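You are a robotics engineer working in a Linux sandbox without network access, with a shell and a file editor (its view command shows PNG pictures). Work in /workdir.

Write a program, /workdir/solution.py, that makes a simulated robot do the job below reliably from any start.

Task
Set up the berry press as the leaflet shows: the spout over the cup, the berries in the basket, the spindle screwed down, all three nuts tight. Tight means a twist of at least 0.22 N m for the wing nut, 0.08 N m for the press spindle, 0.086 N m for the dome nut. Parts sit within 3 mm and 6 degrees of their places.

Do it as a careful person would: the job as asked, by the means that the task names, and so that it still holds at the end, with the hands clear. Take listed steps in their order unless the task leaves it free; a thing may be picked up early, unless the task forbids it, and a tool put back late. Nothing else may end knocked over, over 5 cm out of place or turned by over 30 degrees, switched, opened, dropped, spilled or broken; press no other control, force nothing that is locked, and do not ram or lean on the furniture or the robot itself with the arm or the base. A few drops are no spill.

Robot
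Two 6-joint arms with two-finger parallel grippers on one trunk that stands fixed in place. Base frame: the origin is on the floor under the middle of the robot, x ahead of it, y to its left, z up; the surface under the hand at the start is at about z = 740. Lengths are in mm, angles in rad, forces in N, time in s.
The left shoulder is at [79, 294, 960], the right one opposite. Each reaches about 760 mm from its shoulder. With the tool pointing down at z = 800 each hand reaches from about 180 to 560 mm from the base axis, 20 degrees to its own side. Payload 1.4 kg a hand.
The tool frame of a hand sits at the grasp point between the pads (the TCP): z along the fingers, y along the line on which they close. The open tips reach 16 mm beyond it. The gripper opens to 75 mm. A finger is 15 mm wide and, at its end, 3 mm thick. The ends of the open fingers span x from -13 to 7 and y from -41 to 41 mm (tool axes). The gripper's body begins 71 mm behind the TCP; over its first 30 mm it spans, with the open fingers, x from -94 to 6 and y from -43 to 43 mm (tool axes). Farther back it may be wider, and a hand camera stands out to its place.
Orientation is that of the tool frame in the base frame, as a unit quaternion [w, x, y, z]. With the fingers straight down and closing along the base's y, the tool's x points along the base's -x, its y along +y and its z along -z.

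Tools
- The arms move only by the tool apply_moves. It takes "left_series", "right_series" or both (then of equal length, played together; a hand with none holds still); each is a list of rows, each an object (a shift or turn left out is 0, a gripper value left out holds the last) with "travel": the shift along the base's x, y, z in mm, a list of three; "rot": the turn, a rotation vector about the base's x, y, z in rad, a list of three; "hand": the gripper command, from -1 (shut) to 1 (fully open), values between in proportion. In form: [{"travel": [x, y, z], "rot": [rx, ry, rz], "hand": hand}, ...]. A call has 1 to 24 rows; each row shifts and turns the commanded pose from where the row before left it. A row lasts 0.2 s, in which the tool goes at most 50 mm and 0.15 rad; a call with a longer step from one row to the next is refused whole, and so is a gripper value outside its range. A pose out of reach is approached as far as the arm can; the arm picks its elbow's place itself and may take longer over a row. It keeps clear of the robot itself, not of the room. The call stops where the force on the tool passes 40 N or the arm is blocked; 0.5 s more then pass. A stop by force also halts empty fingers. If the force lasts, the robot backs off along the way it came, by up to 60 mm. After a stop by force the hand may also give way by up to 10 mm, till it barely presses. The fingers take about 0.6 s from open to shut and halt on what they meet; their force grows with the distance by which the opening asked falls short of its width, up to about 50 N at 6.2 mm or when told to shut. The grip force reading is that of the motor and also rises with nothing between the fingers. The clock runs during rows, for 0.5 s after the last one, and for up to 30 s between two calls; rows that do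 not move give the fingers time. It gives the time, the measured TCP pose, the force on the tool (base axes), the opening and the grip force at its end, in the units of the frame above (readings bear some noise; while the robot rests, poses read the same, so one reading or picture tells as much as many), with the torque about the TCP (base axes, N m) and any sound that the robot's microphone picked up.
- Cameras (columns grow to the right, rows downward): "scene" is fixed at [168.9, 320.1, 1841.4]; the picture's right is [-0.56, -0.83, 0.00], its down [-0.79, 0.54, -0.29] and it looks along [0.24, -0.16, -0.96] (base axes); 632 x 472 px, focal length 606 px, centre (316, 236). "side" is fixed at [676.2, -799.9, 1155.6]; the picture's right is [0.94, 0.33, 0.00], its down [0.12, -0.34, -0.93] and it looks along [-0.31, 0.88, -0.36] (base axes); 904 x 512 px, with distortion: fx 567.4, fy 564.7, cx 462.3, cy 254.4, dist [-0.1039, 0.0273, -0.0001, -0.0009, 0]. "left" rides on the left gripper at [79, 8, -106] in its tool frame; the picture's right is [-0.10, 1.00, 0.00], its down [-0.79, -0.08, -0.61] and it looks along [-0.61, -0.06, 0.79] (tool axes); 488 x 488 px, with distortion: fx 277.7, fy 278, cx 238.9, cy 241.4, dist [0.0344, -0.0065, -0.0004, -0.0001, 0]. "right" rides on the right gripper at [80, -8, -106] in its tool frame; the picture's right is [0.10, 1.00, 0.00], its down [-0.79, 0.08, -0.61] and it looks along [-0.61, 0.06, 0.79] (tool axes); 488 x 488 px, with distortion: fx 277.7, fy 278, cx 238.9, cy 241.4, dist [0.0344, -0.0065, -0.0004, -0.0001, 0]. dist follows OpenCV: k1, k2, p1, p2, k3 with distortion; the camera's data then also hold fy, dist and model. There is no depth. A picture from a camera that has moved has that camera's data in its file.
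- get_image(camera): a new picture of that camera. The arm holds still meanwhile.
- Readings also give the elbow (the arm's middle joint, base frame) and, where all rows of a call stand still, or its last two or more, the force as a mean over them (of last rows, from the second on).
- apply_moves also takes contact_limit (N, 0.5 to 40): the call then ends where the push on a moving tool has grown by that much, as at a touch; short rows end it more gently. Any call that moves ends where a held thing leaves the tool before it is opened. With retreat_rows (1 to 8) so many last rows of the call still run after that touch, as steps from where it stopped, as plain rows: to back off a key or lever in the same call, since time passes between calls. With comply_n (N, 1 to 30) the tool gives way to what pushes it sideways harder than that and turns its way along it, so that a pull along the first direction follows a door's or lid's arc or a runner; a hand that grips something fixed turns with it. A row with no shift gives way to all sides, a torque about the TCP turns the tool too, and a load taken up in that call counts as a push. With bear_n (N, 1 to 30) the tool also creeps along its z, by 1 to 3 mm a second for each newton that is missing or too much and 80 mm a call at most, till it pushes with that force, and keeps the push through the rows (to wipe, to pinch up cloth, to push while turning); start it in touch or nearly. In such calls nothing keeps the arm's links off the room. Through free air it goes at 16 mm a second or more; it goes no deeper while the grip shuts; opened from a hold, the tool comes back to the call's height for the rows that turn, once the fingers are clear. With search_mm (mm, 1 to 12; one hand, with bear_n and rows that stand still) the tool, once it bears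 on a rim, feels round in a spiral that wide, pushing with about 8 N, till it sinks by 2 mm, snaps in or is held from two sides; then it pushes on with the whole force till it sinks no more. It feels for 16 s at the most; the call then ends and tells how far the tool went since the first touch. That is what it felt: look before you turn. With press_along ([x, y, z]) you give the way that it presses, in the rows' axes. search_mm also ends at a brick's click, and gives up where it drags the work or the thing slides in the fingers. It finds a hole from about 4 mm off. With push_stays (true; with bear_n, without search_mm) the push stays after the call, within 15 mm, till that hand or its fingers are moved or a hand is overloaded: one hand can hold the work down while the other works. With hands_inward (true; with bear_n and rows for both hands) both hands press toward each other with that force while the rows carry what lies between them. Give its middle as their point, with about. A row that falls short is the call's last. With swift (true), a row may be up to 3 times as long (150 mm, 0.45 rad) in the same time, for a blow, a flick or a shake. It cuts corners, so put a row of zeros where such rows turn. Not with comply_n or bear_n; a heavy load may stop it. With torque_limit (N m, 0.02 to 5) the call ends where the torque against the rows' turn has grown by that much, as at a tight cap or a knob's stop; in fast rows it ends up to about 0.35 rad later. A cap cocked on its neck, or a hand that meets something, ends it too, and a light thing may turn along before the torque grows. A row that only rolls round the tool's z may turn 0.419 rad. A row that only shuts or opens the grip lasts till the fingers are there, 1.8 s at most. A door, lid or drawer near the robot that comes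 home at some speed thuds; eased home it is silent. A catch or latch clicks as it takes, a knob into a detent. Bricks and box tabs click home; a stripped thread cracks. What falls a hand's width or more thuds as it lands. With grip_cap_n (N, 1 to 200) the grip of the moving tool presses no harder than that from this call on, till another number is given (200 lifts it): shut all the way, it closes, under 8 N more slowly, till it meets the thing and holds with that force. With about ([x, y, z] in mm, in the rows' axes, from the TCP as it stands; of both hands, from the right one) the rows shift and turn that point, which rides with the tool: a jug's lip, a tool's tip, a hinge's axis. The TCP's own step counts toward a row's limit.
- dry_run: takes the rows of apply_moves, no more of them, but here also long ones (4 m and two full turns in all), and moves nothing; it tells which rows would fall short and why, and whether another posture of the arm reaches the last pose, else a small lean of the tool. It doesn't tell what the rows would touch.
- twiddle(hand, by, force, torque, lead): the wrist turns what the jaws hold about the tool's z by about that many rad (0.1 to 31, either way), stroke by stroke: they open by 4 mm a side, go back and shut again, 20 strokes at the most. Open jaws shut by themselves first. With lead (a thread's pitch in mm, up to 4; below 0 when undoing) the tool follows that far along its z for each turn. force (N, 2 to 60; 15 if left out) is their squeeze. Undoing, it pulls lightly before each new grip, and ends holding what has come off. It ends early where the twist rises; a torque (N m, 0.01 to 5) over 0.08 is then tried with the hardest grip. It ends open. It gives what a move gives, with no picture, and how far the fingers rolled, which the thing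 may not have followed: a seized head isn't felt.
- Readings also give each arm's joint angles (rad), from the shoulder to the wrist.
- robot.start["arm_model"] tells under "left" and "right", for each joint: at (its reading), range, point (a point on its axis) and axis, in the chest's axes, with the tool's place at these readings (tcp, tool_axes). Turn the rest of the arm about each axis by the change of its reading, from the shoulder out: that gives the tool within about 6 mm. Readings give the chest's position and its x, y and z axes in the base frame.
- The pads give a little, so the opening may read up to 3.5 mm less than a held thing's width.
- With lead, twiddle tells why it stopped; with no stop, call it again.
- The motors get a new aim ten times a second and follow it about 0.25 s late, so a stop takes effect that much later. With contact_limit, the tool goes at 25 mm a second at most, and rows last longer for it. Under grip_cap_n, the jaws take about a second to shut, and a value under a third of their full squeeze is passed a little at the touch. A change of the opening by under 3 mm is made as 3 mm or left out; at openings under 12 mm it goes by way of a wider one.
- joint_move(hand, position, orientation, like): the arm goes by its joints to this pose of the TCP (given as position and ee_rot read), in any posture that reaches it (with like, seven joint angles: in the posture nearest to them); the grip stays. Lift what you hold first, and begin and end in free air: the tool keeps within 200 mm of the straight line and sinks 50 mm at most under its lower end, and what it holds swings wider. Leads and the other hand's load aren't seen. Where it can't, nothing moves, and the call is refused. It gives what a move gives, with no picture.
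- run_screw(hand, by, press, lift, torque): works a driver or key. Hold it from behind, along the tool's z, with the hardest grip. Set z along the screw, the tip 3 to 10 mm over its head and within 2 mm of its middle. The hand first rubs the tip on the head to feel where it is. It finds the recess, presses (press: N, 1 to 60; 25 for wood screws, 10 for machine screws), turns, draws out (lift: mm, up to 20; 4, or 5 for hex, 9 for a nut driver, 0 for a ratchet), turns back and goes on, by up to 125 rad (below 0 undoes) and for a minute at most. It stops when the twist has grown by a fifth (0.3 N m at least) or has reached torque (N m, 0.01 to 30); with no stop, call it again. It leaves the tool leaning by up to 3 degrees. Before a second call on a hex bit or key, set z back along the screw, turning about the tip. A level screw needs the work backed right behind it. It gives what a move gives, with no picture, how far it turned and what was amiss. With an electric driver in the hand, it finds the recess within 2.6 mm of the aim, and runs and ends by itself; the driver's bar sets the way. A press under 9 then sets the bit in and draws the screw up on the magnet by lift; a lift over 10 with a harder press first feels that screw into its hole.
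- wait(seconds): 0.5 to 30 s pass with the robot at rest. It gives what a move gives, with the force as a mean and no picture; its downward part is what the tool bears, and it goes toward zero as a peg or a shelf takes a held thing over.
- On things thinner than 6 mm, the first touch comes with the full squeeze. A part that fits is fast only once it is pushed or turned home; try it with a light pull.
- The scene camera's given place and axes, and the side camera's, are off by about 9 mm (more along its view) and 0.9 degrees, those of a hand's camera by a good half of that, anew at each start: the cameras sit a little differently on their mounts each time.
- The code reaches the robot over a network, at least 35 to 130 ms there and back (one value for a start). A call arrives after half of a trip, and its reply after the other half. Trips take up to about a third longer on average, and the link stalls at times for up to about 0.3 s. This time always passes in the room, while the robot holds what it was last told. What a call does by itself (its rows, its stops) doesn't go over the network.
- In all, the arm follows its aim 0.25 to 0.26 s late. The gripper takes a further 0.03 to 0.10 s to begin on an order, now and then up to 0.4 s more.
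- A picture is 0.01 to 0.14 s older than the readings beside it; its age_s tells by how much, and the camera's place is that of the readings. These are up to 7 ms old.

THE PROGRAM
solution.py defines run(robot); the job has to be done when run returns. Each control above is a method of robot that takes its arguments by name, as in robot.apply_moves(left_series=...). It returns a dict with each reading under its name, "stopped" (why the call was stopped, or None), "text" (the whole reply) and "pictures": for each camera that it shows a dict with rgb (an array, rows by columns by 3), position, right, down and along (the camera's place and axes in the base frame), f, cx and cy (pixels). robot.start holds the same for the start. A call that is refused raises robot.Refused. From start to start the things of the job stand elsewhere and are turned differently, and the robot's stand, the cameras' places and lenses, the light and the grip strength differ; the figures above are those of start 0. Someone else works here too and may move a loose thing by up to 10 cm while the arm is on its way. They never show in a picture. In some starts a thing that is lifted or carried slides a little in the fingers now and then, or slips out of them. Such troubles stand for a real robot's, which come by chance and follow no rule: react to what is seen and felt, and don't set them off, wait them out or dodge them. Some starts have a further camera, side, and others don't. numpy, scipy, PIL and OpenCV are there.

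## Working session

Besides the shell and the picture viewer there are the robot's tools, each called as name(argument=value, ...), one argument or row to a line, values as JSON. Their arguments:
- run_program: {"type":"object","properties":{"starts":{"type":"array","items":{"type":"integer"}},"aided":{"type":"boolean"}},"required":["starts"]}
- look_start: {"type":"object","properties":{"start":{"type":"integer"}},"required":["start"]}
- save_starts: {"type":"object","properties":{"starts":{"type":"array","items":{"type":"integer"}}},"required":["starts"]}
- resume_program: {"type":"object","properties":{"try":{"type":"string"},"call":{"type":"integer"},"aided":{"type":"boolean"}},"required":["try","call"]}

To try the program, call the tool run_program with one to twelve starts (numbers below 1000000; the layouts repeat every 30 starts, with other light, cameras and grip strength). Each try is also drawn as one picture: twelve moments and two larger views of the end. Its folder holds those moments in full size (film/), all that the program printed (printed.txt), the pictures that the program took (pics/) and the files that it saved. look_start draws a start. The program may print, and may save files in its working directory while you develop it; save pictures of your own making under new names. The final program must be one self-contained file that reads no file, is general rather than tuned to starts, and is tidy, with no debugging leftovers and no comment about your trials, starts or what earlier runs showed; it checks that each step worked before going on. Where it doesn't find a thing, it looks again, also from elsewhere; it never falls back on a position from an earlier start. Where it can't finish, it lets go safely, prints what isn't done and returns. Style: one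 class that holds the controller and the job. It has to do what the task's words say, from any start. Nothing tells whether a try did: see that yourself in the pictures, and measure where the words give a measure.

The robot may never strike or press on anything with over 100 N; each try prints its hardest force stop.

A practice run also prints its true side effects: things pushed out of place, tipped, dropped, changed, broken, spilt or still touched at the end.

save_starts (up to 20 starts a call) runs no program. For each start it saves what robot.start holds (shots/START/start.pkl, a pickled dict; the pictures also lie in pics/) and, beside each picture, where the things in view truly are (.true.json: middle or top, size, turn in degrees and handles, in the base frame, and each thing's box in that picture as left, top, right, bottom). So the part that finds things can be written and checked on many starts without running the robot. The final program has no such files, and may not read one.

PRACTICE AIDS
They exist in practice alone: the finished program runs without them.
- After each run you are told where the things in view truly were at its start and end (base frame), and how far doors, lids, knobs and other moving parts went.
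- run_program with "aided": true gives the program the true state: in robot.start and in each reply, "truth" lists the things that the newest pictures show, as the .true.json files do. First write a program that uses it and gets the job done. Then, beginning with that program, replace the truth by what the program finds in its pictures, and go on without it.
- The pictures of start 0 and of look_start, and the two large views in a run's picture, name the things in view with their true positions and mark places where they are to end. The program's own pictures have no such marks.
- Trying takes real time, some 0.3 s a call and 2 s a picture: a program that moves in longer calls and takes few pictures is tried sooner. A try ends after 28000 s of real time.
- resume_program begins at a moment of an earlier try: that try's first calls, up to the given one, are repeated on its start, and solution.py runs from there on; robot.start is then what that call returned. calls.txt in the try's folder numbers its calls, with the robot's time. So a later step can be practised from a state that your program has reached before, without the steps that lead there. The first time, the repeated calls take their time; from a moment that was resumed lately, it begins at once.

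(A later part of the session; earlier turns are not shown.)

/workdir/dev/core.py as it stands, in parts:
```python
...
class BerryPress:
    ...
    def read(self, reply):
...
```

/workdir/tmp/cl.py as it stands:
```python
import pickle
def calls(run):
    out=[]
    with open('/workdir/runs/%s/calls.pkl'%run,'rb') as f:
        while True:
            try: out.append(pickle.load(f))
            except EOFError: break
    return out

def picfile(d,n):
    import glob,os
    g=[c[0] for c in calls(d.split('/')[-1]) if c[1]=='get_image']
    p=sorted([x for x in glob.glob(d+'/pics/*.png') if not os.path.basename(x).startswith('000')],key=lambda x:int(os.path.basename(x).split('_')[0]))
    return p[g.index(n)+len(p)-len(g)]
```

```bash
cd /workdir && cat src/p3_vision.py
```

```text
# ---------------------------------------------------------------- pictures

class View:
    """A picture with the pose of its camera, and the means to fit known solids to it."""

    def __init__(self, picture, T=None):
        axes = np.stack([picture["right"], picture["down"], picture["along"]], 1)
        self.T = pose(rot_nearest(axes), picture["position"]) if T is None else T
        self.focal = np.array([picture["f"], picture.get("fy", picture["f"])])
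        self.centre = np.array([picture["cx"], picture["cy"]])
        self.dist = np.array(picture.get("dist", np.zeros(5)), float)
        self.rgb = np.asarray(picture["rgb"])
        self.smooth = cv2.GaussianBlur(self.rgb.astype(np.float32), (0, 0), 0.6)
        self.blockers = [([ROBOT], pose())]
        self.strengths, self.levels = None, {}

    def coarser(self, factor):
        """The same view with pixels that are about this many times as large."""
        factor = 1.3 ** max(round(np.log(factor) / np.log(1.3)), 0)
        if factor not in self.levels:
            view = self.levels[factor] = copy(self)
            view.smooth = cv2.resize(self.smooth, None, fx=1 / factor, fy=1 / factor, interpolation=cv2.INTER_AREA)
            view.focal, view.centre, view.strengths = self.focal / factor, (self.centre + 0.5) / factor - 0.5, None
        self.levels[factor].T = self.T
        return self.levels[factor]

    def project(self, points):
        local = (np.asarray(points, float) - self.T[:3, 3]) @ self.T[:3, :3]
        depth = np.maximum(local[..., 2], 1e-3)
        x, y = local[..., 0] / depth, local[..., 1] / depth
        r = np.minimum(x * x + y * y, 3)
        k1, k2, p1, p2, k3 = self.dist
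        g = 1 + r * (k1 + r * (k2 + r * k3))
        u, v = x * g + 2 * p1 * x * y + p2 * (r + 2 * x * x), y * g + p1 * (r + 2 * y * y) + 2 * p2 * x * y
        return np.stack([u, v], -1) * self.focal + self.centre

    def inside(self, pixels, margin=3):
        return ((pixels > margin) & (pixels < np.array(self.smooth.shape[1::-1]) - 1 - margin)).all(-1)

    def tints(self, points):
        """Brightness, redness and blueness, as logarithms, toward a grid of points; NaN beyond the picture."""
        pixels = self.project(points).astype(np.float32)
        red, green, blue = np.moveaxis(np.log(cv2.remap(self.smooth, pixels, None, cv2.INTER_LINEAR) + 10), -1, 0)
        return np.where(self.inside(pixels)[..., None], np.stack([green, red - green, blue - green], -1), np.nan)

    def behind(self, things, points):
        """Which of the points are hidden by any of the things, given as (solids, pose)."""
        hit = np.zeros(points.shape[:-1], bool)
        for solids, T in things:
            back = inv(T)
            hit[~hit] = hidden(solids, apply(back, points[~hit]), apply(back, self.T[:3, 3]))
        return hit

    def samples(self, solids, T, others=()):
        """The visible edge points of solids at T: points, pixels, normals in the picture, weights."""
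        eye = self.T[:3, 3]
        local_eye = apply(inv(T), eye)
        rows = np.vstack([solid.edges(local_eye) for solid in solids])
        points = apply(T, rows[:, :3])
        pixels = self.project(points)
        seen = self.inside(pixels) & ((points - eye) @ self.T[:3, 2] > 15)
        seen[seen] = ~self.behind([(solids, T), *self.blockers, *others], points[seen])
        rows, pixels = rows[seen], pixels[seen]
        tangent = self.project(apply(T, rows[:, :3] + 0.2 * rows[:, 3:6])) - pixels
        length = norm(tangent, axis=1) + 1e-9
        normals = np.stack([tangent[:, 1], -tangent[:, 0]], 1) / length[:, None]
        return points[seen], pixels, normals, rows[:, 6] * np.minimum(5 * length, 1)

    def nearest_edges(self, pixels, normals, spread):
        """For each pixel, how far along its normal the likeliest edge lies, and how clear it is."""
        reach = np.ceil(2.2 * spread)
        steps = np.arange(-reach - 0.5, reach + 0.6, 0.5)
        colour = 0
        for aside in (-1.2, 0, 1.2):
            grid = pixels[:, None] + steps[:, None] * normals[:, None] + aside * (normals[:, None, ::-1] * (-1, 1))
            colour = colour + cv2.remap(self.smooth, grid.astype(np.float32), None, cv2.INTER_LINEAR,
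                                        borderMode=cv2.BORDER_REPLICATE) / 3
        slope = (colour[:, 2:] - colour[:, :-2]) / (colour.mean(1, keepdims=True) + 15)
        grey = slope.mean(2, keepdims=True)
        g = np.sqrt(grey[..., 0] ** 2 + 3 * ((slope - grey) ** 2).sum(2))
        left, mid, right, steps = g[:, :-2], g[:, 1:-1], g[:, 2:], steps[2:-2]
        peak = mid * ((mid >= left) & (mid > right))
        best = np.arange(len(g)), (peak / (peak + 0.12) * np.exp(-0.5 * (steps / spread) ** 2)).argmax(1)
        bend = np.minimum(left[best] - 2 * mid[best] + right[best], -1e-6)
        distance = steps[best[1]] + 0.25 * np.clip((left[best] - right[best]) / bend, -1, 1)
        return distance, peak[best] ** 2 / (peak[best] ** 2 + 0.07 ** 2)

    def fit(self, solids, T, mean, covariance, others=(), spreads=(3, 2, 1.5, 1.2, 1, 1)):
        """Refines the pose T, given the covariance of its offset from mean.

        Returns the pose, the covariance that is left, and the share of the visible edges that was
        found. Edges may all seem a little too far out or in, which is allowed for as a seventh unknown.
        """
        prior = np.zeros((7, 7))
        prior[:6, :6], prior[6, 6] = inv(covariance), 1 / 0.15 ** 2
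        for spread in spreads:
            points, pixels, normals, weights = self.samples(solids, T, others)
            if len(points) < 12:
                return T, covariance, 0.0
            distance, clear = self.nearest_edges(pixels, normals, spread)
            G = np.stack([((self.project(points + 0.01 * e) - pixels) * normals).sum(1) * 100 for e in np.eye(3)], 1)
            outward = pixels - pixels.mean(0)
            swell = (outward * normals).sum(1) / norm(outward, axis=1).mean()
            J = np.column_stack([G, np.cross(points - T[:3, 3], G), swell])
            x, x0 = np.zeros(7), np.append(offset(T, mean), 0)
            for _ in range(5):
                trust = weights * clear / (1 + (2 * (distance - J @ x) / spread) ** 2) ** 1.5 / spread ** 2
                left = inv(J.T * trust @ J + prior)
                x = left @ (J.T * trust @ distance - prior @ x0)
            T = nudged(T, x[:6])
        found = weights * clear * np.exp(-0.5 * ((distance - J @ x) / 0.8) ** 2)
        return T, left[:6, :6], found.sum() / weights.sum()

    def hunt(self, solids, T, mean, covariance, others):
        """Like fit, for a large thing whose pose is doubtful: the best fit from many leans and turns round T."""
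        leans = np.arange(-5, 5.1, 2.5) * DEG
        poses = [nudged(T, np.array([0, 0, 0, *turn])) for turn in product(leans, leans, leans[::2])]
        found = self.coarser(2.2).search(solids, poses, disc_of_shifts(30, 3, (-16, 0, 16)), others)
        fits = [self.fit(solids, start, mean, covariance, others, (5, 4, 3, 2, 1.5, 1, 1)) for _, start in found[:6]]
        return max(fits, key=lambda fit: fit[2], default=(T, covariance, 0.0))

    def fit_askew(self, solids, T, turn, others):
        """The best fit of solids that may be well aside of the pose T, raised or leaning: (pose, share of edges found)."""
        poses = [turned(T, T[:3, 3], 0.11 * lean) for lean in (0 * UP, *np.eye(3)[:2], *-np.eye(3)[:2])]
        found = self.search(solids, poses, disc_of_shifts(11, 1, (0, 3, 6)), others)
        covariance = np.diag([3, 3, 3, 0.06, 0.06, turn]) ** 2
        fits = [self.fit(solids, start, start, covariance, others)[::2] for _, start in found[:3]]
        return max(fits, key=lambda fit: fit[1], default=(T, 0.0))

    def edge_strengths(self):
        """How clear an edge lies at each pixel, for each of twelve directions of its normal."""
        if self.strengths is None:
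            image = cv2.GaussianBlur(self.smooth, (0, 0), 0.5)
            level = cv2.GaussianBlur(image, (0, 0), 3) + 15
            slopes = [cv2.Sobel(image, cv2.CV_32F, dx, 1 - dx, scale=1 / 8) / level for dx in (1, 0)]
            greys = [s.mean(2, keepdims=True) for s in slopes]
            gx, gy = (np.concatenate([g, 1.73 * (s - g)], 2) for s, g in zip(slopes, greys))
            xx, yy, xy = (gx * gx).sum(2), (gy * gy).sum(2), (gx * gy).sum(2)
            turns = [(float(np.cos(a)), float(np.sin(a))) for a in np.arange(12) * PI / 12]
            across = [np.sqrt(np.maximum(c * c * xx + s * s * yy + 2 * c * s * xy, 0)) for c, s in turns]
            clean = [np.maximum(across[k] - 1.5 * across[k - 6], 0) for k in range(12)]
            self.strengths = np.stack([cv2.GaussianBlur(g / (g + 0.04), (0, 0), 1.0) for g in clean])
        return self.strengths

    def search(self, solids, poses, shifts, others=(), most=160, least=5):
        """The best of the shifts for each of the poses, as (score, pose), the best first."""
        strengths, found = self.edge_strengths(), []
        for T in poses:
            points, _, normals, weights = self.samples(solids, T, others)
            if len(points) < 12:
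                continue
            some = np.linspace(0, len(points) - 1, min(most, len(points))).astype(int)
            bins = np.rint(np.arctan2(normals[some, 1], normals[some, 0]) * 12 / PI).astype(int) % 12
            pixels = np.rint(self.project(points[some] + shifts[:, None])).astype(int)
            u, v = (np.clip(pixels[..., i], 0, strengths.shape[2 - i] - 1) for i in (0, 1))
            scores = strengths[bins, v, u] @ weights[some] / (weights[some].sum() + least)
            found.append((scores.max(), shifted(T, shifts[scores.argmax()])))
        return sorted(found, key=lambda item: -item[0])

    def judge(self, part, T, share, others):
        """The log odds that a part lies at T, from the share of its edges found and the colours in and round it."""
        eye, corners = self.T[:3, 3], apply(T, part.points)
        shadow = eye + (corners - eye) * ((eye[2] - TABLE) / np.maximum(eye[2] - corners[:, 2:], 0.4 * (eye[2] - TABLE)))
        low, high = shadow.min(0)[:2], shadow.max(0)[:2]
        step = max(1.0, (high - low).max() / 70)
        grid = grid_of(flat(*(low + high) / 2, z=TABLE - 1), *(high - low) / 2 + 30 * step, step)
        tints = self.tints(grid)
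        inside, clear = self.behind([(part.solids, T)], grid), np.isfinite(tints[..., 0])
        near = cv2.distanceTransform(np.uint8(~inside), cv2.DIST_L2, 3) * step < 14 + 0.1 * part.radius
        clear[near] &= ~self.behind([*self.blockers, *others], grid[near])
        body, rim = inside & clear, near & ~inside & clear
        if body.sum() < 20 or rim.sum() < 20:
            return -np.inf
        contrast = contrasts(tints)
        alike = likeness(contrast, part.tint)
        stray = norm((contrast[body].mean(0) - part.tint) / ((0.13, 0.022, 0.03) + (0, 0.12, 0.17) * np.abs(part.tint)))
        colours = (5 * alike[body].mean() - 4 * min(alike[rim].sum() / body.sum(), 1) - 1.2 * min(stray, 6)
                   + 4.2 * woodiness(contrast[rim], 0, 0.08).mean() - 5.4)
        return 13.5 * (share - SHARES[part.kind]) + colours * (0.35 if part.kind == "basket" else 1)

    def shown(self, part, T, others):
        """The share of a part at T that is in the picture and behind nothing else."""
        points = apply(T, part.cloud)
        return (self.inside(self.project(points)) & ~self.behind([*self.blockers, *others], points)).mean()

    def grain(self, point):
        """The size of a pixel at a point."""
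        return norm(point - self.T[:3, 3]) / self.focal[0]

    def blobs(self, part, grid, contrast, others, most=10):
        """The places on the table at which the colour is most like a part's, from a grid of contrasts 3 mm apart."""
        scale = max(0.15 * (18 if part.kind == "spindle" else min(part.radius, 25 + 0.25 * part.radius)), 1.33)
        alike = likeness(contrast, part.tint).astype(np.float32)
        middle, n = cv2.GaussianBlur(alike, (0, 0), scale), part.radius / 3 + part.top / 6 + scale
        ways = [np.rint(n * rot_z(k * PI / 12)[:2, 0]).astype(int) for k in range(12)]
        through = np.max([np.minimum(np.roll(middle, way, (0, 1)), np.roll(middle, -way, (0, 1))) for way in ways], 0)
        response = middle - 0.5 * cv2.GaussianBlur(alike, (0, 0), 2.5 * scale) - 0.7 * through
        peaks = (response == cv2.dilate(response, np.ones((int(5 * scale) | 1,) * 2))) & (response > 0.1)
        points, eye = grid[peaks][np.argsort(-response[peaks])], self.T[:3, 3]
        points = points[~self.behind([*self.blockers, *others], points)][:most]
        return eye + (points - eye) * (1 - 0.4 * part.top / (eye[2] - TABLE))

    def match(self, part, point, reach, others):
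        """How a part lies best on the table within reach of a point, and how at quite another turn: (odds, pose)."""
        grain = self.grain(point)
        step, period = max(part.radius / 20, 1.2, grain, reach / 25), 2 * PI / part.yaws
        yaws = np.arange(0, period, min(2 * step / part.radius, 0.25)) if part.yaws < 24 else [0]
        coarse = self.coarser(step / grain / 1.3)
        covariance = np.diag([5, 5, 3, 0.01, 0.01, 0.1 if part.yaws < 24 else 0.001]) ** 2
        found = coarse.search(part.solids, [flat(*point[:2], yaw) @ part.rest for yaw in yaws], disc_of_shifts(reach, step), others, 100)
        matches = []
        while found and len(matches) < 2:
            start = found[0][1]
            T = coarse.fit(part.solids, start, start, covariance, others, (2, 1.5, 1))[0]
            T, _, share = self.fit(part.solids, T, start, covariance, others)
            matches.append((self.judge(part, T, share, others), T))
            if matches[0][0] < -2:
                break
            if part.kind == "pan" and len(matches) == 1:
                return self.spouts(part, T, covariance, others)
            found = [item for item in found if abs(wrap(offset(item[1], T)[5], period)) > period / 4]
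        return matches

    def match_near(self, part, T, others):
        """How a part lies best close to the pose T, which may be a little off in every way: (odds, pose)."""
        turns = np.arange(-2, 3) * 0.05 if part.yaws < 24 else [0]
        found = self.search(part.solids, [turned(T, T[:3, 3], turn * UP) for turn in turns], disc_of_shifts(24, 1.5, (-6, 0, 6)), others)
        if not found:
            return -np.inf, T
        covariance = np.diag([12, 12, 4, 0.02, 0.02, 0.1 if part.yaws < 24 else 0.001]) ** 2
        T, _, share = self.fit(part.solids, found[0][1], T, covariance, others)
        odds = max(self.judge(part, T, share, others), 20 * (share - 0.68))
        return odds - 3 * (part.kind == "pan"), T

    def shows_colour(self, part, points, others):
        """Whether those of a grid of points on a part that are in view mostly have its colour."""
        wood = wood_tint(self.tints(grid_of(flat(*points[0, 0, :2]), 240, 240, 8)))
        tints = self.tints(points)[~self.behind([*self.blockers, *others], points)][:, 1:] - wood
        tints = tints[np.isfinite(tints[:, 0])]
        dbg("   colour", len(tints), np.median(tints, 0) if len(tints) else None)
        return len(tints) > 25 and np.median(tints @ unit(part.tint[1:])) > 0.5 * norm(part.tint[1:])

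    def spout_turns(self, pan, T, span, others):
        """A pan whose bowl lies at T, turned by up to span: (score of the spout's edges, pose), the best first."""
        turns = [T @ pose(rot_z(yaw)) for yaw in np.arange(-span, span, min(span / 25, 0.04))]
        return self.search(pan.solids[1:], turns, np.zeros((1, 3)), [*others, (pan.solids[:1], T)], least=40)

    def spouts(self, pan, T, covariance, others):
        """Matches for a pan whose bowl lies at T, with the two likeliest turns of its spout."""
        found, matches = self.spout_turns(pan, T, PI, others), []
        while found and len(matches) < 2:
            T, _, share = self.fit(pan.solids, found[0][1], found[0][1], covariance, others)
            matches.append((min(self.judge(pan, T, share, others), 0.5 + 30 * max(found[0][0] - 0.15, 0)), T))
            found = [item for item in found if abs(offset(item[1], T)[5]) > 0.5]
        return matches


def disc_of_shifts(radius, step, heights=(0,)):
    ticks = np.arange(-(radius // step), radius // step + 1) * step
    return np.array([(x, y, z) for x in ticks for y in ticks for z in heights if np.hypot(x, y) <= radius], float)


def grid_of(T, half_x, half_y, step):
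    """Points on the x-y plane of the pose T, rows along x and columns along y."""
    x, y = np.meshgrid(np.arange(-half_x, half_x + 1, step), np.arange(-half_y, half_y + 1, step), indexing="ij")
    return apply(T, np.stack([x, y, 0 * x], -1))


def wood_tint(tints):
    """The table's redness and blueness in this light, from tints that mostly show it."""
    tint = np.array(WOOD)
    for spread in (0.12, 0.07, 0.05, 0.05):
        weights = woodiness(tints, tint, spread)
        tint = (np.nansum(tints[..., 1:] * weights[..., None], (0, 1)) + WOOD) / (weights.sum() + 1)
    return tint


def woodiness(tints, tint, spread=0.05):
    """How much each of the tints is like the table's, from 0 to 1."""
    return np.nan_to_num(np.exp(-0.5 * (((tints[..., 1:] - tint) / (0.7 * spread, spread)) ** 2).sum(-1)))


def contrasts(tints):
    """A grid of tints less those of the bare table round each."""
    weights = woodiness(tints, wood_tint(tints))[..., None] + 1e-9
    sums = np.dstack([np.nan_to_num(tints) * weights, weights])
    sums = cv2.resize(cv2.GaussianBlur(sums[::2, ::2], (0, 0), 6), sums.shape[1::-1]) + 0.01 * sums.sum((0, 1)) / weights.sum()
    return tints - sums[..., :3] / sums[..., 3:]


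def likeness(contrast, tint):
    """How likely each contrast is to come from a thing of this tint, rather than from the table or something else."""
    spread, grain = (0.35, 0.045, 0.06) + (0, 0.35, 0.4) * np.abs(tint), np.array([0.15, 0.025, 0.035])
    own = np.exp(-0.5 * (((contrast - tint) / spread) ** 2).sum(-1))
    table = np.exp(-0.5 * ((contrast / grain) ** 2).sum(-1)) * (spread / grain).prod()
    return np.nan_to_num(own / (own + table + 0.03))


def find_table(view, step=6):
    """The spot of the table top, with its x pointing away from the robot, from its colour and its edges."""
    tint = wood_tint(view.tints(grid_of(flat(520, 0), 160, 350, step)))
    rows, columns = (2 * TABLE_HALF / step).astype(int)
    best = (-np.inf,)
    for yaw in np.arange(-75, 75, 1.0) * DEG:
        grid = grid_of(flat(0, 0, yaw) @ pose(p=(550, 0, 0)), 600, 1000, step)
        tints = view.tints(grid)
        votes = np.where(np.isnan(tints[..., 0]), 0, np.minimum(woodiness(tints, tint), 0.4) - 0.1)
        score = cv2.blur(votes, (columns, rows), borderType=cv2.BORDER_CONSTANT)
        for axis, length, apart in ((0, (columns, 2), rows), (1, (2, rows), columns)):
            slope = np.nan_to_num(norm(np.gradient(tints * (1, 2, 2), axis=axis), axis=2))
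            edge = cv2.blur(np.minimum(slope, 0.15), length, borderType=cv2.BORDER_CONSTANT)
            score += 0.25 * (np.roll(edge, apart // 2, axis) + np.roll(edge, -apart // 2, axis))
        best = max(best, (score.max(), *grid.reshape(-1, 3)[score.argmax(), :2], yaw))
    return np.array(best[1:])
```

```bash
cd /workdir && cat tmp/t93.py; python3 tmp/t93.py 2>&1 | tail -30; cat dev/t_x.py; cat dev/hooks.py | head -120; cat tmp/ed.py
```

```text
exec(open('/workdir/dev/replay.py').read())
M=current(); globals().update({k:v for k,v in M.items() if k not in ('Fake','Refused','__name__')})
for d in sorted(glob.glob('/workdir/runs/04[6-9]*')+glob.glob('/workdir/runs/05[0234]*')):
    try: L=open(d+'/out.txt').read().split('\n')
    except Exception: continue
    for i,l in enumerate(L):
        if '!! call' in l and 'left the tool' in l:
            n=int(l.split()[2]); C={c[0]:c for c in calls(d.split('/')[-1])}
            plan=[x for x in L[:i] if x.startswith('PLAN') or x.startswith('ASIDE')][-1]; gap=[x for x in L[:i] if x.startswith('   gap')][-1]
            k=plan.split()[1]; h='left' if 'left_series' in C[n][2] else 'right'
            p0,p1=np.array(C[n-1][3][h+'_position']),np.array(C[n][3][h+'_position'])
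            after=[(t['centre'],t['tilt']) for m in range(n,n+14) if m in C and C[m][1]=='get_image' for t in C[m][3].get('truth') or [] if NAMES.get(t['name'])==k]
            print(d[-12:],n,plan[:50],gap[:12],'from',p0.round(),'to',p1.round(),l.split('stopped in ')[1][:7],after[:1])
/048_start89 305 PLAN yoke left last lean 25 25 [ 0.21  0.52  1.44     gap 23.9  from [488. -45. 781.] to [501. -52. 868.] row 3 ( [([493.0, -40.0, 750.0], 0)]
049_start108 165 PLAN yoke right last lean 35 35 [1.03 0.89 0.87 0.    gap 24.0  from [ 620. -232.  773.] to [ 633. -222.  994.] row 6 ( [([617.0, -262.0, 750.0], 0)]
049_start110 223 PLAN yoke left last lean 15 15 [ 0.21  0.27  1.78     gap 23.8  from [434. -23. 779.] to [450.  56. 971.] row 8 ( [([453.0, -7.0, 750.0], 0)]
050_start122 78 PLAN pan left last lean 15 15 [ 0.46  0.72  1.49      gap 3.5 [ from [504. 362. 782.] to [501. 361. 879.] row 4 ( [([459.0, 324.0, 750.0], 0)]
052_start128 420 PLAN spindle right [ 458.5  -242.04  746.5 ] lean     gap 11.0  from [506.  -9. 802.] to [503. -60. 874.] row 5 ( [([517.0, -38.0, 752.0], 82)]
052_start130 813 PLAN spindle right last lean 48 -34 [ 0.41  0.25      gap 24.6  from [409. -20. 753.] to [412. -17. 782.] row 4 ( [([420.0, -15.0, 752.0], 82)]
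052_start134 96 PLAN basket left last lean 42 42 [0.39 0.68 1.57 0    gap 59.6  from [660. 481. 816.] to [660. 480. 960.] row 5 ( [([664.0, 485.0, 774.0], 0)]
052_start145 176 PLAN pan left last lean -0 -0 [0.2  0.61 1.71 0.89    gap 3.7 [ from [338. 446. 783.] to [339. 443. 907.] row 5 ( [([365.0, 456.0, 750.0], 0)]
052_start155 144 PLAN basket left last lean 15 15 [0.43 0.59 1.56 0    gap 59.2  from [444. 419. 816.] to [456. 377. 899.] row 5 ( [([410.0, 373.0, 770.0], 90)]
053_start155 240 PLAN plate right last lean -25 -25 [0.69 1.04 0.81    gap 20.8  from [ 212. -267.  788.] to [ 252. -265.  884.] row 7 ( [([248.0, -264.0, 756.0], 0)]
054_start167 77 PLAN pan right last lean 35 35 [0.76 1.05 0.95 0.7    gap 3.7 [ from [295. 177. 766.] to [299. 184. 798.] row 4 ( []
054_start171 173 PLAN yoke left last lean 15 15 [0.32 0.24 1.8  0.7    gap 24.0  from [343. -96. 773.] to [ 350. -105.  814.] row 4 ( []
054_start171 194 PLAN yoke left last lean -0 -0 [0.27 0.47 1.51 1.0    gap 24.0  from [345. -99. 785.] to [347. -99. 902.] row 4 ( []
054_start173 88 PLAN basket left last lean 15 15 [0.46 0.81 1.2  0    gap 58.8  from [495. 542. 820.] to [527. 183. 904.] row 12  []
054_start177 89 PLAN basket left last lean 15 15 [0.6  0.43 1.8  0    gap 58.8  from [439. 415. 823.] to [444. 369. 904.] row 5 ( []
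054_start177 213 PLAN wing 1 right [320. 300. 740.] lean 57 57 [ 1.    gap 2.7 [ from [234.  72. 788.] to [233.  22. 908.] row 5 ( []
054_start178 391 PLAN yoke right last lean 25 25 [ 0.69  0.56  1.39    gap 23.8  from [ 580. -172.  758.] to [ 591. -171.  804.] row 4 ( []

def run(robot):
    robot = Counting(robot); j = BerryPress(robot); j.survey(); save_state(j, 'survey')
    rng = np.random.default_rng(int(abs(j.frame.spot[0])))
    for name in ('wing 1', 'wing 2', 'dome', 'plate', 'handle', 'disc', 'cup', 'yoke', 'berries', 'basket'):
        part = j.parts[name]
        for k in range(4):
            try:
                for a in j.arms: a.tried = []
                opts = [(c, arm, grip, holds[i][1]) for grip in part.grips[:1] for arm in j.arms
                        for costs, holds in [j.clear_holds(arm, part, grip, [j.pose_of(part)], part.lift(grip), grip.open)] for i, c in enumerate(costs) if i in holds]
                if not opts: print('DROP', name, 'no hold'); break
                c, arm, grip, tool = min(opts, key=lambda o: o[0]); T0 = j.pose_of(part)
                if not j.take(arm, part, grip, inv(T0) @ tool): continue
                h = rng.uniform(40, 150); j.rise(arm, h - (j.pose_of(part)[2, 3] - TABLE))
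                if k == 0: print('   width', name, arm.gap)
                T = arm.tool(); d = rot_z(arm.bearing(T[:3, 3]) + rng.choice([-1.6, 1.6, 3.1]))[:, 0] * 8
                j.send(arm, [arm.solve(shifted(T, d * i)) for i in (1, 2, 3)], [None, min(arm.gap + 12, 75), None])
                arm.load = None; j.rise(arm, 20); j.park(arm); robot.get_image(camera='scene')
                th = min([t for t in robot.truth if NAMES.get(t['name']) == part.kind], key=lambda t: norm(np.array(t['centre'][:2]) - T0[:2, 3]))
                print('DROP', name, 'h %.0f' % h, 'call', robot.n, 'tilt', th['tilt'], 'z', th['centre'][2], 'moved %.0f' % norm(np.array(th['centre'][:2]) - T0[:2, 3]), th['centre'], th['yaw'])
                part.spot = list(truth_spots([th]).values())[0]; j.unsettle(part, 8, 0.2)
                if th['tilt'] > 10: save_state(j, 'fell_' + name); break
            except Exception as e:
                print('DROP', name, 'failed', e)
                for a in j.arms: j.free_hand(a)
                break
    for a in j.arms: j.park(a)
    save_state(j, 'end')

import sys, pickle, time, os, traceback
ORDER = list(STEPS)
np.set_printoptions(precision=2, suppress=True, linewidth=200)
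sys.stdout = open('out.txt', 'w', buffering=1)
NAMES = {'berry press frame': 'frame', 'enamel juice cup': 'cup', 'spouted juice pan': 'pan', 'grooved drain disc': 'disc',
         'perforated press basket': 'basket', 'muslin berry parcel': 'berries', 'pressing plate': 'plate', 'press yoke': 'yoke',
         'cross handle': 'handle', 'wing nut': 'wing', 'press spindle': 'spindle', 'dome nut': 'dome', 'spindle holder': 'holder', 'leaflet': 'leaflet'}
def truth_spots(things):
    out = {}
    for t in things:
        k = NAMES.get(t['name'], t['name']); c = np.array(t['centre']); R = rot_z(t['yaw'] * DEG)
        if k == 'wing': k = 'wing 2' if 'wing 1' in out else 'wing 1'
        p = c + R @ [0, {'frame': 34, 'pan': 16}.get(k, 0), 0]
        out[k] = np.array([p[0], p[1], (t['yaw'] - 90 * (k == 'spindle')) * DEG])
    return out
class Counting:
    def __init__(s, robot): s.r = robot; s.n = 0; s.start = robot.start; s.Refused = robot.Refused; s.log = []; s.truth = robot.start.get('truth'); s.t = 0
    def __getattr__(s, k):
        f = getattr(s.r, k)
        def g(**kw):
            r = f(**kw); s.n += 1
            if 'truth' in r and r['truth']: s.truth = r['truth']
            s.t = r.get('time_s', s.t)
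            with open('calls.pkl', 'ab') as fh: pickle.dump((s.n, k, kw, {a: b for a, b in r.items() if a != 'pictures'}), fh)
            if r.get('stopped'): print('   !! call', s.n, k, 'stopped:', r['stopped'])
            snd = [l for l in r.get('text', '').split('\n') if 'sound' in l or 'heard' in l]
            if snd: print('   !! call', s.n, snd)
            return r
        return g
def overlay(view, items, name, sc=2):
    im = cv2.resize(view.rgb[:, :, ::-1], None, fx=sc, fy=sc, interpolation=cv2.INTER_CUBIC)
    for px, col in zip(items, [(0, 255, 0), (255, 255, 0), (255, 0, 255), (0, 255, 255)] * 5):
        for u, v in px:
            cv2.circle(im, (int(((u + .5) * sc - .5) * 16), int(((v + .5) * sc - .5) * 16)), 9, col, -1, cv2.LINE_AA, 4)
    os.makedirs('ov', exist_ok=True); cv2.imwrite('ov/%s.jpg' % name, im, [1, 88])
def show(x): return np.r_[x[:3], np.array(x[3:]) / DEG].round(2)
def _true_rel(j, part, T):
    if not j.robot.truth or part.spot is not None: return ''
    th = [t for t in j.robot.truth if NAMES.get(t['name']) == part.kind]; F = truth_spots(j.robot.truth).get('frame')
    if not th or F is None or getattr(j, '_seen', None) is None: return ''
    mid = {'pan': (0, -16, 10)}.get(part.kind, (0, 0, part.points[:, 2].max() / 2))
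    mine = apply(inv(j._seen) @ T, mid); t = min(th, key=lambda t: norm(apply(inv(flat(*F)), t['centre']) - mine))
    return 'ERR %s tilt %s' % (j._seen[:3, :3] @ (mine - apply(inv(flat(F[0], F[1], F[2] + wrap(yaw_of(j._seen) - F[2]).clip(-0.009, 0.009))), t['centre'])), t['tilt'])
_lap = BerryPress.look_at_press
def _lap2(j, arm, name=None):
    j._seen = None; v, j._seen = _lap(j, arm, name); return v, j._seen
BerryPress.look_at_press = _lap2
def _note(j, view, part, T, others, share, x, chi):
    if not hasattr(view, 'tag'): view.tag = '%04d' % j.robot.n; view.items = []
    view.items.append(view.samples(part.solids, T, others)[1]); overlay(view, view.items, view.tag)
    print('   see', view.tag, part.name, 'share %.2f chi %.1f' % (share, chi), show(x), _true_rel(j, part, T))
    os.makedirs('fits', exist_ok=True)
    with open('fits/%s.pkl' % view.tag, 'ab') as f:
        pickle.dump(dict(part=part.name, T=T, cam=view.T, share=share, tools=[(a.name, a.tool(), a.gap, a.load and a.load.name) for a in j.arms],
                         others={p.name: j.pose_of(p) for p in j.parts.values()}, seated=[p.name for p in j.parts.values() if p.seat is not None]), f)
BerryPress.note = _note
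def save_state(j, name, **extra):
    d = {k: v for k, v in vars(j).items() if not callable(v) and k not in ('robot', 'reply', 'parts', 'arms', 'left', 'right', 'frame')}
    parts = {k: {a: v for a, v in vars(p).items() if a not in ('solids', 'grip', 'grips', 'cloud', 'grasps', 'size', 'points', 'step', 'enough', 'alike', 'top', 'radius', 'tint', 'weight', 'centre')} for k, p in j.parts.items()}
    class P(pickle.Pickler):
        def persistent_id(s, o): return o.name if isinstance(o, (Arm, Part)) else [(p.name, p.grips.index(o) if o in p.grips else 0) for p in j.parts.values() if o in p.grips or p.name == 'dome'][0] if isinstance(o, Grip) else None
    os.makedirs('ck', exist_ok=True)
    with open('ck/%s.pkl' % name, 'wb') as f: P(f).dump((d, [dict(vars(a)) for a in j.arms], parts, extra, j.robot.n))
    print('CHECKPOINT', name, 'call', j.robot.n, 't', j.robot.t)
def load_state(j, run, name):
    import glob
    class U(pickle.Unpickler):
        def persistent_load(s, k): return j.parts[k[0]].grips[k[1]] if isinstance(k, tuple) else j.left if k == 'left' else j.right if k == 'right' else j.parts[k]
    d, arms, parts, extra, n = U(open(sorted(glob.glob('/workdir/runs/%s*/ck/%s.pkl' % (run, name)))[0], 'rb')).load()
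    vars(j).update(d); j.robot.n = n
    for a, v in zip(j.arms, arms): vars(a).update(v)
    if 'yoke' not in parts or ('yoke_solids' in globals() and parts['yoke']['seat'] is not None and name not in ('x',) and ('_done' in name and ORDER.index(name[:-5]) >= ORDER.index('yoke') or any(parts[k]['seat'] is not None for k in ('wing 1',)))):
        j.frame.solids = SOLIDS['frame'] + yoke_solids(SHOULDER); j.parts.pop('yoke', None); parts.pop('yoke', None)
    for k, v in parts.items(): vars(j.parts[k]).update({a: b for a, b in v.items() if a != 'grip'}); j.parts[k].lie(j.parts[k].posture)
    return extra
def true_of(j, *names, cam='scene'):
    j.robot.get_image(camera=cam)
    for t in j.robot.truth:
        if NAMES.get(t['name']) in names: print('   TRUE', {k: v for k, v in t.items() if k not in ('box', 'size')})
def dbg(*a):
    if a and a[0] == 'DONE': save_state(a[2], a[1] + '_done'); print('cpu %.0f' % time.process_time())
    else: print(*a)
import re,glob,os
os.chdir('/workdir')
def path(p): return p if '/' in p else glob.glob('/workdir/src/%s*.py'%p)[0]
def sub(p,a,b,n=1):
    p=path(p); s=open(p).read(); assert s.count(a)>=1,(p,a); open(p,'w').write(s.replace(a,b) if n==0 else s.replace(a,b,n))
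def between(p,a,b,new):
    p=path(p); s=open(p).read(); assert a in s,(p,a); i=s.index(a); assert not b or b in s[i:],(p,b); k=s.index(b,i) if b else len(s); open(p,'w').write(s[:i]+new+s[k:])
```

```bash
cd /workdir && cat dev/replay.py | head -70; cat dev/pics.py; grep -n "def yaw_of" -A4 src/p1_geometry.py; grep -n "def aim" -A5 src/p1_geometry.py; grep -n "rest\b\|posture\|\.lie(" src/p8* src/p9* src/p4*; grep -n "PLAN basket\|SEAT basket" runs/053_start155/out.txt
```

```text
# exec this. replay(run, ck, until) -> j in the state just after call `until` (old=True: the run's own code, then state moved into the current code)
import sys,os,json,glob,pickle,io,contextlib,numpy as np,cv2
exec(open('/workdir/tmp/cl.py').read())
class Stop(BaseException): pass
class Refused(Exception): pass
def loadpic(f):
    d=json.load(open(f[:-4]+'.json')); d['rgb']=cv2.imread(f)[:,:,::-1].copy(); return d
class Fake:
    Refused=Refused
    def __init__(s,run):
        s.d=glob.glob('/workdir/runs/%s*'%run)[0]; s.C={c[0]:c for c in calls(s.d.split('/')[-1])}; s.n=0; s.until=1e9; s.t=0; s.truth=None
        st=int(s.d.split('start')[-1]); s.start=pickle.load(open('/workdir/shots/%d/start.pkl'%(st%30),'rb'))
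        g=[n for n,c in s.C.items() if c[1]=='get_image']
        p=sorted([x for x in glob.glob(s.d+'/pics/*.png') if not os.path.basename(x).startswith('000')],key=lambda x:int(os.path.basename(x).split('_')[0]))
        s.pics=dict(zip(g[::-1],p[::-1]))
    def reply(s,n):
        _,k,kw,r=s.C[n]; r=dict(r)
        if k=='get_image': r['pictures']={kw['camera']:loadpic(s.pics[n])}
        if r.get('truth'): s.truth=r['truth']
        s.t=r.get('time_s',s.t); return r
    def __getattr__(s,k):
        def g(**kw):
            if s.n>=s.until: raise Stop()
            if s.C[s.n+1][1]!=k:
                if k=='joint_move': raise Refused()
                raise RuntimeError('diverged at %d: %s vs %s'%(s.n+1,k,s.C[s.n+1][1]))
            s.n+=1; return s.reply(s.n)
        return g
def module(src):
    src=src.replace("sys.stdout = open('out.txt', 'w', buffering=1)","").replace("BerryPress.note = _note","")
    M={'__name__':'m'}; exec(compile(src,'m','exec'),M); M['dbg']=lambda *a: print(*a) if a[0]!='DONE' else None; return M
def current():
    return module(''.join(open(f).read() for f in sorted(glob.glob('/workdir/src/p*.py')))+open('/workdir/dev/hooks.py').read())
def state(M,run,ck,fake=None):
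    r=fake or Fake(run); ft=M['find_table']; M['find_table']=lambda v:(0,0,0); j=M['BerryPress'](r); M['find_table']=ft
    M['load_state'](j,run,ck); n=r.n
    while r.C[n][1]=='get_image': n-=1
    j.reply=r.reply(n); return j
def replay(run,ck,until,name=None,quiet=True):
    """stops when the code asks for call until+1; saves checkpoint `name` (default c<until>)"""
    r=Fake(run); M=module(open(r.d+'/solution.py').read()); j=state(M,run,ck,r); r.until=until
    todo=list(M['STEPS']); todo=todo[todo.index(ck[:-5])+1:] if ck!='survey' else todo
    with contextlib.redirect_stdout(io.StringIO() if quiet else sys.stdout):
        try:
            for p in todo: j.persist(j.mount,j.parts[p])
        except Stop: pass
        here=os.getcwd(); os.chdir(r.d); M['save_state'](j,name or 'c%d'%until); os.chdir(here)
def at(M,run,call):
    """current code, in the state just after `call` of the run"""
    d=glob.glob('/workdir/runs/%s*'%run)[0]
    if not os.path.exists(d+'/ck/c%d.pkl'%call):
        cks=[(int(l.split(' call ')[1].split()[0]),l[11:].split(' call')[0]) for l in open(d+'/out.txt') if l.startswith('CHECKPOINT')]
        replay(run,max(c for c in cks if c[0]<=call)[1],call)
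    return state(M,run,'c%d'%call)
def draw(view,items,f='/workdir/tmp/a.jpg',sc=2):
    im=cv2.resize(view.rgb[:,:,::-1],None,fx=sc,fy=sc,interpolation=cv2.INTER_CUBIC)
    for px,col in zip(items,[(0,255,0),(255,255,0),(255,0,255),(0,255,255)]*5):
        for u,v in px: cv2.circle(im,(int(((u+.5)*sc-.5)*16),int(((v+.5)*sc-.5)*16)),10,col,-1,cv2.LINE_AA,4)
    if f: cv2.imwrite(f,im,[1,88])
    return im
# pics.py RUN:call ... [sc=] [cols=] [crop=] -> tmp/a.jpg ; ov overlay if 'o' prefix
import sys,cv2,numpy as np,glob
exec(open('/workdir/tmp/cl.py').read())
import os; os.system("rm -f /workdir/tmp/a.jpg")
a=sys.argv[1:]; o=dict(x.split('=') for x in a if '=' in x); a=[x for x in a if '=' not in x]
cols=int(o.get('cols',3)); size=int(o.get('size',488)); ims=[]
for t in a:
    run,n=t.split(':'); d=glob.glob('/workdir/runs/%s*'%run)[0]
    im=cv2.imread(d+'/ov/%04d.jpg'%int(n[1:])) if n[0]=='o' else cv2.imread(picfile(d,int(n)))
    if 'crop' in o:
        y0,y1,x0,x1=eval(o['crop']); h,w=im.shape[:2]; im=im[int(y0*h):int(y1*h),int(x0*w):int(x1*w)]
    k=size/max(im.shape[:2]); im=cv2.resize(im,None,fx=k,fy=k,interpolation=cv2.INTER_AREA if k<1 else cv2.INTER_CUBIC)
    c=np.zeros((size,size,3),np.uint8); c[:im.shape[0],:im.shape[1]]=im[:size,:size]
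    cv2.putText(c,t,(5,20),0,0.6,(255,255,255),2); ims.append(c)
while len(ims)%cols: ims.append(np.zeros_like(ims[0]))
cv2.imwrite('/workdir/tmp/a.jpg',np.vstack([np.hstack(ims[i:i+cols]) for i in range(0,len(ims),cols)]),[1,88])
108:def yaw_of(T):
109-    return np.arctan2(T[1, 0], T[0, 0])
110-
111-
112-def lean_of(T):
116:def aim(heading, tilt=0.0, roll=0.0):
117-    """A tool that points down, leans its tips toward the heading and rolls about itself."""
118-    return rot_z(heading) @ rot_y(-tilt) @ rot_z(roll) @ DOWN
119-
120-
121-# ---------------------------------------------------------------- solids with visible edges
src/p8_screw.py:21:        """The turn nearest to yaw from which the hand can screw its load on a little."""
src/p4_arm.py:49:        self.mount = pose(rot_nearest(np.transpose(axes)), (79.6, 7.9 * s, -106.5))
src/p4_arm.py:115:        """How far the joint nearest to its limit is from it, with the tool at T. A straight elbow counts double."""
100:PLAN basket left last lean 46 -44 [0.06 0.69 1.8  0.63 0.81 1.65] 443.6
125:   SEAT basket [  -0.23   -2.25    1.54    0.38    0.   -104.87]
```

```bash
cd /workdir && sed -n 88,126p runs/053_start155/out.txt | cut -c1-170; python3 - <<'E'
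exec(open('/workdir/tmp/cl.py').read())
C=calls('053_start155')
print([(c[0],c[2]['camera']) for c in C if c[1]=='get_image'][:40])
print([(c[0],[(t['tilt'],t['yaw']) for t in c[3].get('truth') or [] if 'basket' in t['name']]) for c in C if c[1]=='get_image'][:40])
E
```

```text
   find wing 1.3 wing 1 same [621.5  -70.81]
   find dome 1.3 dome same [ 385.63 -280.84]
   find plate 1.4 plate same [ 221.15 -267.85]
   find wing 1.2 wing 2 same [ 304.38 -403.88]
   find basket 1.5 basket  [390.69 347.34]
   find spindle 1.2 spindle same [223.91  14.44]
LOOK left [ 375.    350.04 1027.58] 443.6 {'basket': np.float64(1.5)}
   find berries 1.1 berries same [400.77 510.34]
   see 0200 berries share 0.77 chi 1.5 [-2.01 -1.33 -0.76 -0.16  0.24  0.05] 
   find basket 0.1 basket  [283.17 691.69]
   find basket 3.7 basket same [388.54 344.26]
   see 0200 basket share 0.59 chi 5.3 [-2.72 -2.7   0.27  0.48 -0.54  0.54] 
PLAN basket left last lean 46 -44 [0.06 0.69 1.8  0.63 0.81 1.65] 443.6
   pinpoint [(2.9, array([5.22, 3.87, 0.01])), (1.9, array([5.19, 3.83, 0.01])), (-4.0, array([22.98, 15.77, -1.42]))]
   see 0202 basket share 0.56 chi 0.3 [ 0.02  0.03 -0.67 -0.05  0.15 -0.  ] 
   land [ 2.68 -0.27  0.95]
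   land [1.36 0.15 0.27]
   at grasp [-1.36 -0.15 -0.27 -0.15  0.76  0.01]
   gap 59.2 [-1.36 -0.05 -0.06 -0.16  0.64 -0.14] [1.  0.4 0.4]
   vantage 307 307 [0. 0. 0.]
   see 0209 frame share 0.74 chi 21.8 [-0.77 -5.39  0.97 -0.44  0.06 -0.18] 
   see 0210 frame share 0.75 chi 12.2 [-0.67 -3.81  0.51 -0.29  0.04 -0.16] 
   see 0210 disc share 0.69 chi 0.0 [ 0.18  0.25 -0.26  0.01  0.01 -0.  ] 
   see 0210 basket share 0.73 chi 0.0 [ 0.06 -2.69 -0.99  0.16  0.15  0.  ] ERR [ 0.13 -1.01 -0.82] tilt 1
   see 0210 basket share 0.73 chi 0.0 [ 0.09 -0.37 -1.04  0.08  0.2   0.  ] ERR [ 0.11 -1.05 -0.87] tilt 1
   line up [-0.34 -1.04  1.74 -0.78 -0.19 -0.01]
   pecked [-0.14  0.05  3.74]
   work in 0 0 [-0.61  0.14 -0.16  0.86  0.56  0.21] entry 9.2 [0.5 0.9 0. ]
   see 0213 frame share 0.81 chi 7.9 [-1.38 -2.77  0.2  -0.28  0.32 -0.06] 
   see 0213 disc share 0.70 chi 0.0 [-0.15  1.34 -0.1   0.02  0.01 -0.  ] 
   see 0213 basket share 0.69 chi 0.0 [ 0.1  -2.08 -0.92  0.74  0.07  0.  ] ERR [ 0.46 -0.83 -0.29] tilt 1
   see 0213 basket share 0.68 chi 0.0 [ 0.13  0.02 -1.02  0.47  0.13  0.  ] ERR [ 0.44 -0.97 -0.38] tilt 1
   seen [-0.22 -1.38  0.08  1.52  0.18  0.13]
   centre [-0.04 -1.34]
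   see 0217 frame share 0.74 chi 3.2 [-1.22 -1.96  0.57 -0.25  0.22 -0.11] 
   see 0217 basket share 0.54 chi 0.0 [ 0.3  -2.24  1.55  0.35  0.14 -0.  ] ERR [ 0.1  -0.29  1.34] tilt 0
   askew 0.54 0.55 [ 0.03 -0.09  0.13 -0.08 -0.05  0.  ]
   SEAT basket [  -0.23   -2.25    1.54    0.38    0.   -104.87]
BASKET DONE
[(157, 'scene'), (159, 'left'), (162, 'left'), (164, 'left'), (166, 'left'), (168, 'left'), (170, 'left'), (172, 'left'), (175, 'left'), (177, 'left'), (180, 'right'), (183, 'left'), (185, 'left'), (187, 'left'), (190, 'left'), (198, 'scene'), (200, 'left'), (202, 'left'), (209, 'left'), (210, 'left'), (213, 'left'), (217, 'left'), (220, 'left'), (225, 'left'), (226, 'left'), (229, 'left'), (232, 'left'), (236, 'right'), (251, 'scene'), (253, 'right'), (258, 'left'), (266, 'left'), (267, 'left'), (272, 'left'), (276, 'left')]
[(157, [(90, 139.0)]), (159, [(90, 139.0)]), (162, [(90, 139.0)]), (164, [(90, 139.0)]), (166, [(90, 139.0)]), (168, [(90, 139.0)]), (170, [(90, 139.0)]), (172, [(90, 139.0)]), (175, [(90, 139.0)]), (177, [(90, 139.0)]), (180, [(90, 139.0)]), (183, [(90, 139.0)]), (185, [(90, 139.0)]), (187, [(90, 139.0)]), (190, [(90, 139.0)]), (198, [(90, 139.0)]), (200, [(90, 139.0)]), (202, [(90, 139.0)]), (209, [(1, -168.0)]), (210, [(1, -168.0)]), (213, [(1, -168.0)]), (217, [(0, -168.0)]), (220, [(0, -168.0)]), (225, [(0, -168.0)]), (226, [(0, -168.0)]), (229, [(0, -168.0)]), (232, [(0, -168.0)]), (236, [(0, -168.0)]), (251, [(0, -168.0)]), (253, [(0, -168.0)]), (258, [(0, -168.0)]), (266, [(0, -168.0)]), (267, [(0, -168.0)]), (272, [(0, -166.0)]), (276, [(0, -166.0)])]
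```

```bash
cd /workdir && python3 dev/pics.py 053_start155:202 053_start155:217 054_start165:20 size=600 cols=2 2>&1 | tail -1; python3 dev/pics.py 053_start155:202 053_start155:217 size=700 cols=2 crop=0.1,0.8,0.15,0.85
```

```text
ValueError: 20 is not in list
```

View /workdir/tmp/a.jpg

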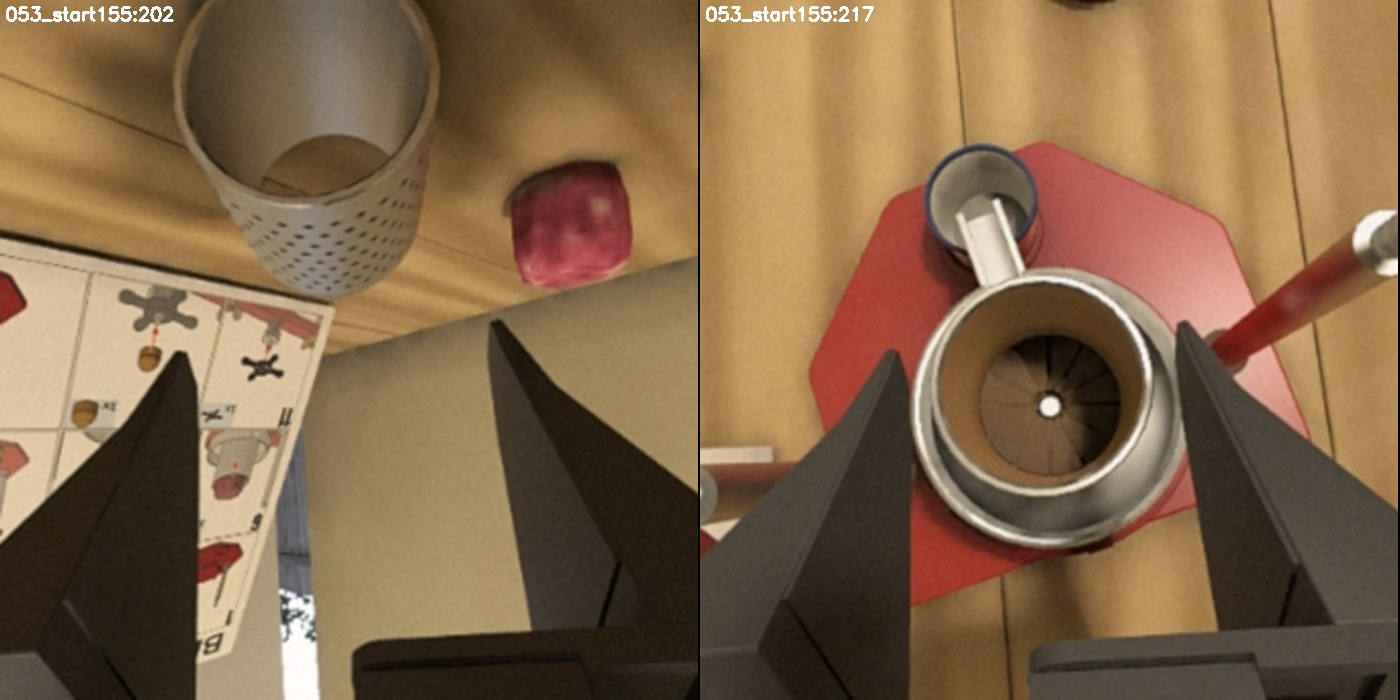

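```bash
cd /workdir && grep -n "see .* basket" runs/054_start16[5678]/out.txt | awk -F: '{print $1, $3}' | cut -c1-70 | head -30
```

```text
runs/054_start165/out.txt    see 0031 basket share 0.75 chi 1.1 [10.44
runs/054_start165/out.txt    see 0084 basket share 0.68 chi 1.2 [-0.26
runs/054_start165/out.txt    see 0091 basket share 0.70 chi 0.0 [ 0.18
runs/054_start165/out.txt    see 0091 basket share 0.71 chi 0.0 [ 0.19
runs/054_start165/out.txt    see 0094 basket share 0.72 chi 0.0 [ 0.96
runs/054_start165/out.txt    see 0094 basket share 0.72 chi 0.0 [ 0.96
runs/054_start165/out.txt    see 0098 basket share 0.68 chi 0.0 [-0.72
runs/054_start165/out.txt    see 0107 basket share 0.68 chi 0.0 [-0.14
runs/054_start165/out.txt    see 0109 basket share 0.67 chi 0.0 [-0.08
runs/054_start165/out.txt    see 0112 basket share 0.67 chi 0.0 [-0.41
runs/054_start165/out.txt    see 0126 basket share 0.64 chi 0.0 [-0.17
runs/054_start165/out.txt    see 0128 basket share 0.70 chi 0.0 [ 0.01
runs/054_start165/out.txt    see 0131 basket share 0.68 chi 0.0 [ 0.  
runs/054_start165/out.txt    see 0138 basket share 0.72 chi 0.0 [-0.11
runs/054_start166/out.txt    see 0031 basket share 0.58 chi 0.3 [-1.34
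runs/054_start166/out.txt    see 0037 basket share 0.66 chi 0.6 [0.3  
runs/054_start166/out.txt    see 0098 basket share 0.59 chi 1.2 [-0.03
runs/054_start166/out.txt    see 0104 basket share 0.59 chi 0.0 [-0.19
runs/054_start166/out.txt    see 0104 basket share 0.58 chi 0.0 [-0.3 
runs/054_start166/out.txt    see 0107 basket share 0.58 chi 0.0 [-0.51
runs/054_start166/out.txt    see 0107 basket share 0.52 chi 0.0 [-0.8 
runs/054_start166/out.txt    see 0111 basket share 0.69 chi 0.0 [-0.24
runs/054_start166/out.txt    see 0120 basket share 0.66 chi 0.0 [-0.23
runs/054_start166/out.txt    see 0123 basket share 0.58 chi 0.0 [-0.33
runs/054_start166/out.txt    see 0137 basket share 0.58 chi 0.0 [ 0.11
runs/054_start166/out.txt    see 0142 basket share 0.57 chi 0.0 [-0.53
runs/054_start167/out.txt    see 0029 basket share 0.83 chi 0.3 [-8.57
runs/054_start167/out.txt    see 0089 basket share 0.84 chi 1.5 [ 1.68
runs/054_start167/out.txt    see 0151 basket share 0.73 chi 2.1 [-0.31
runs/054_start167/out.txt    see 0157 basket share 0.79 chi 0.0 [-0.28
```

```bash
cd /workdir && python3 dev/pics.py 054_start165:84 054_start166:98 054_start167:89 054_start165:91 054_start166:104 054_start167:157 size=480 cols=3 crop=0,0.7,0.15,0.85
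```

```text
(no output)
```

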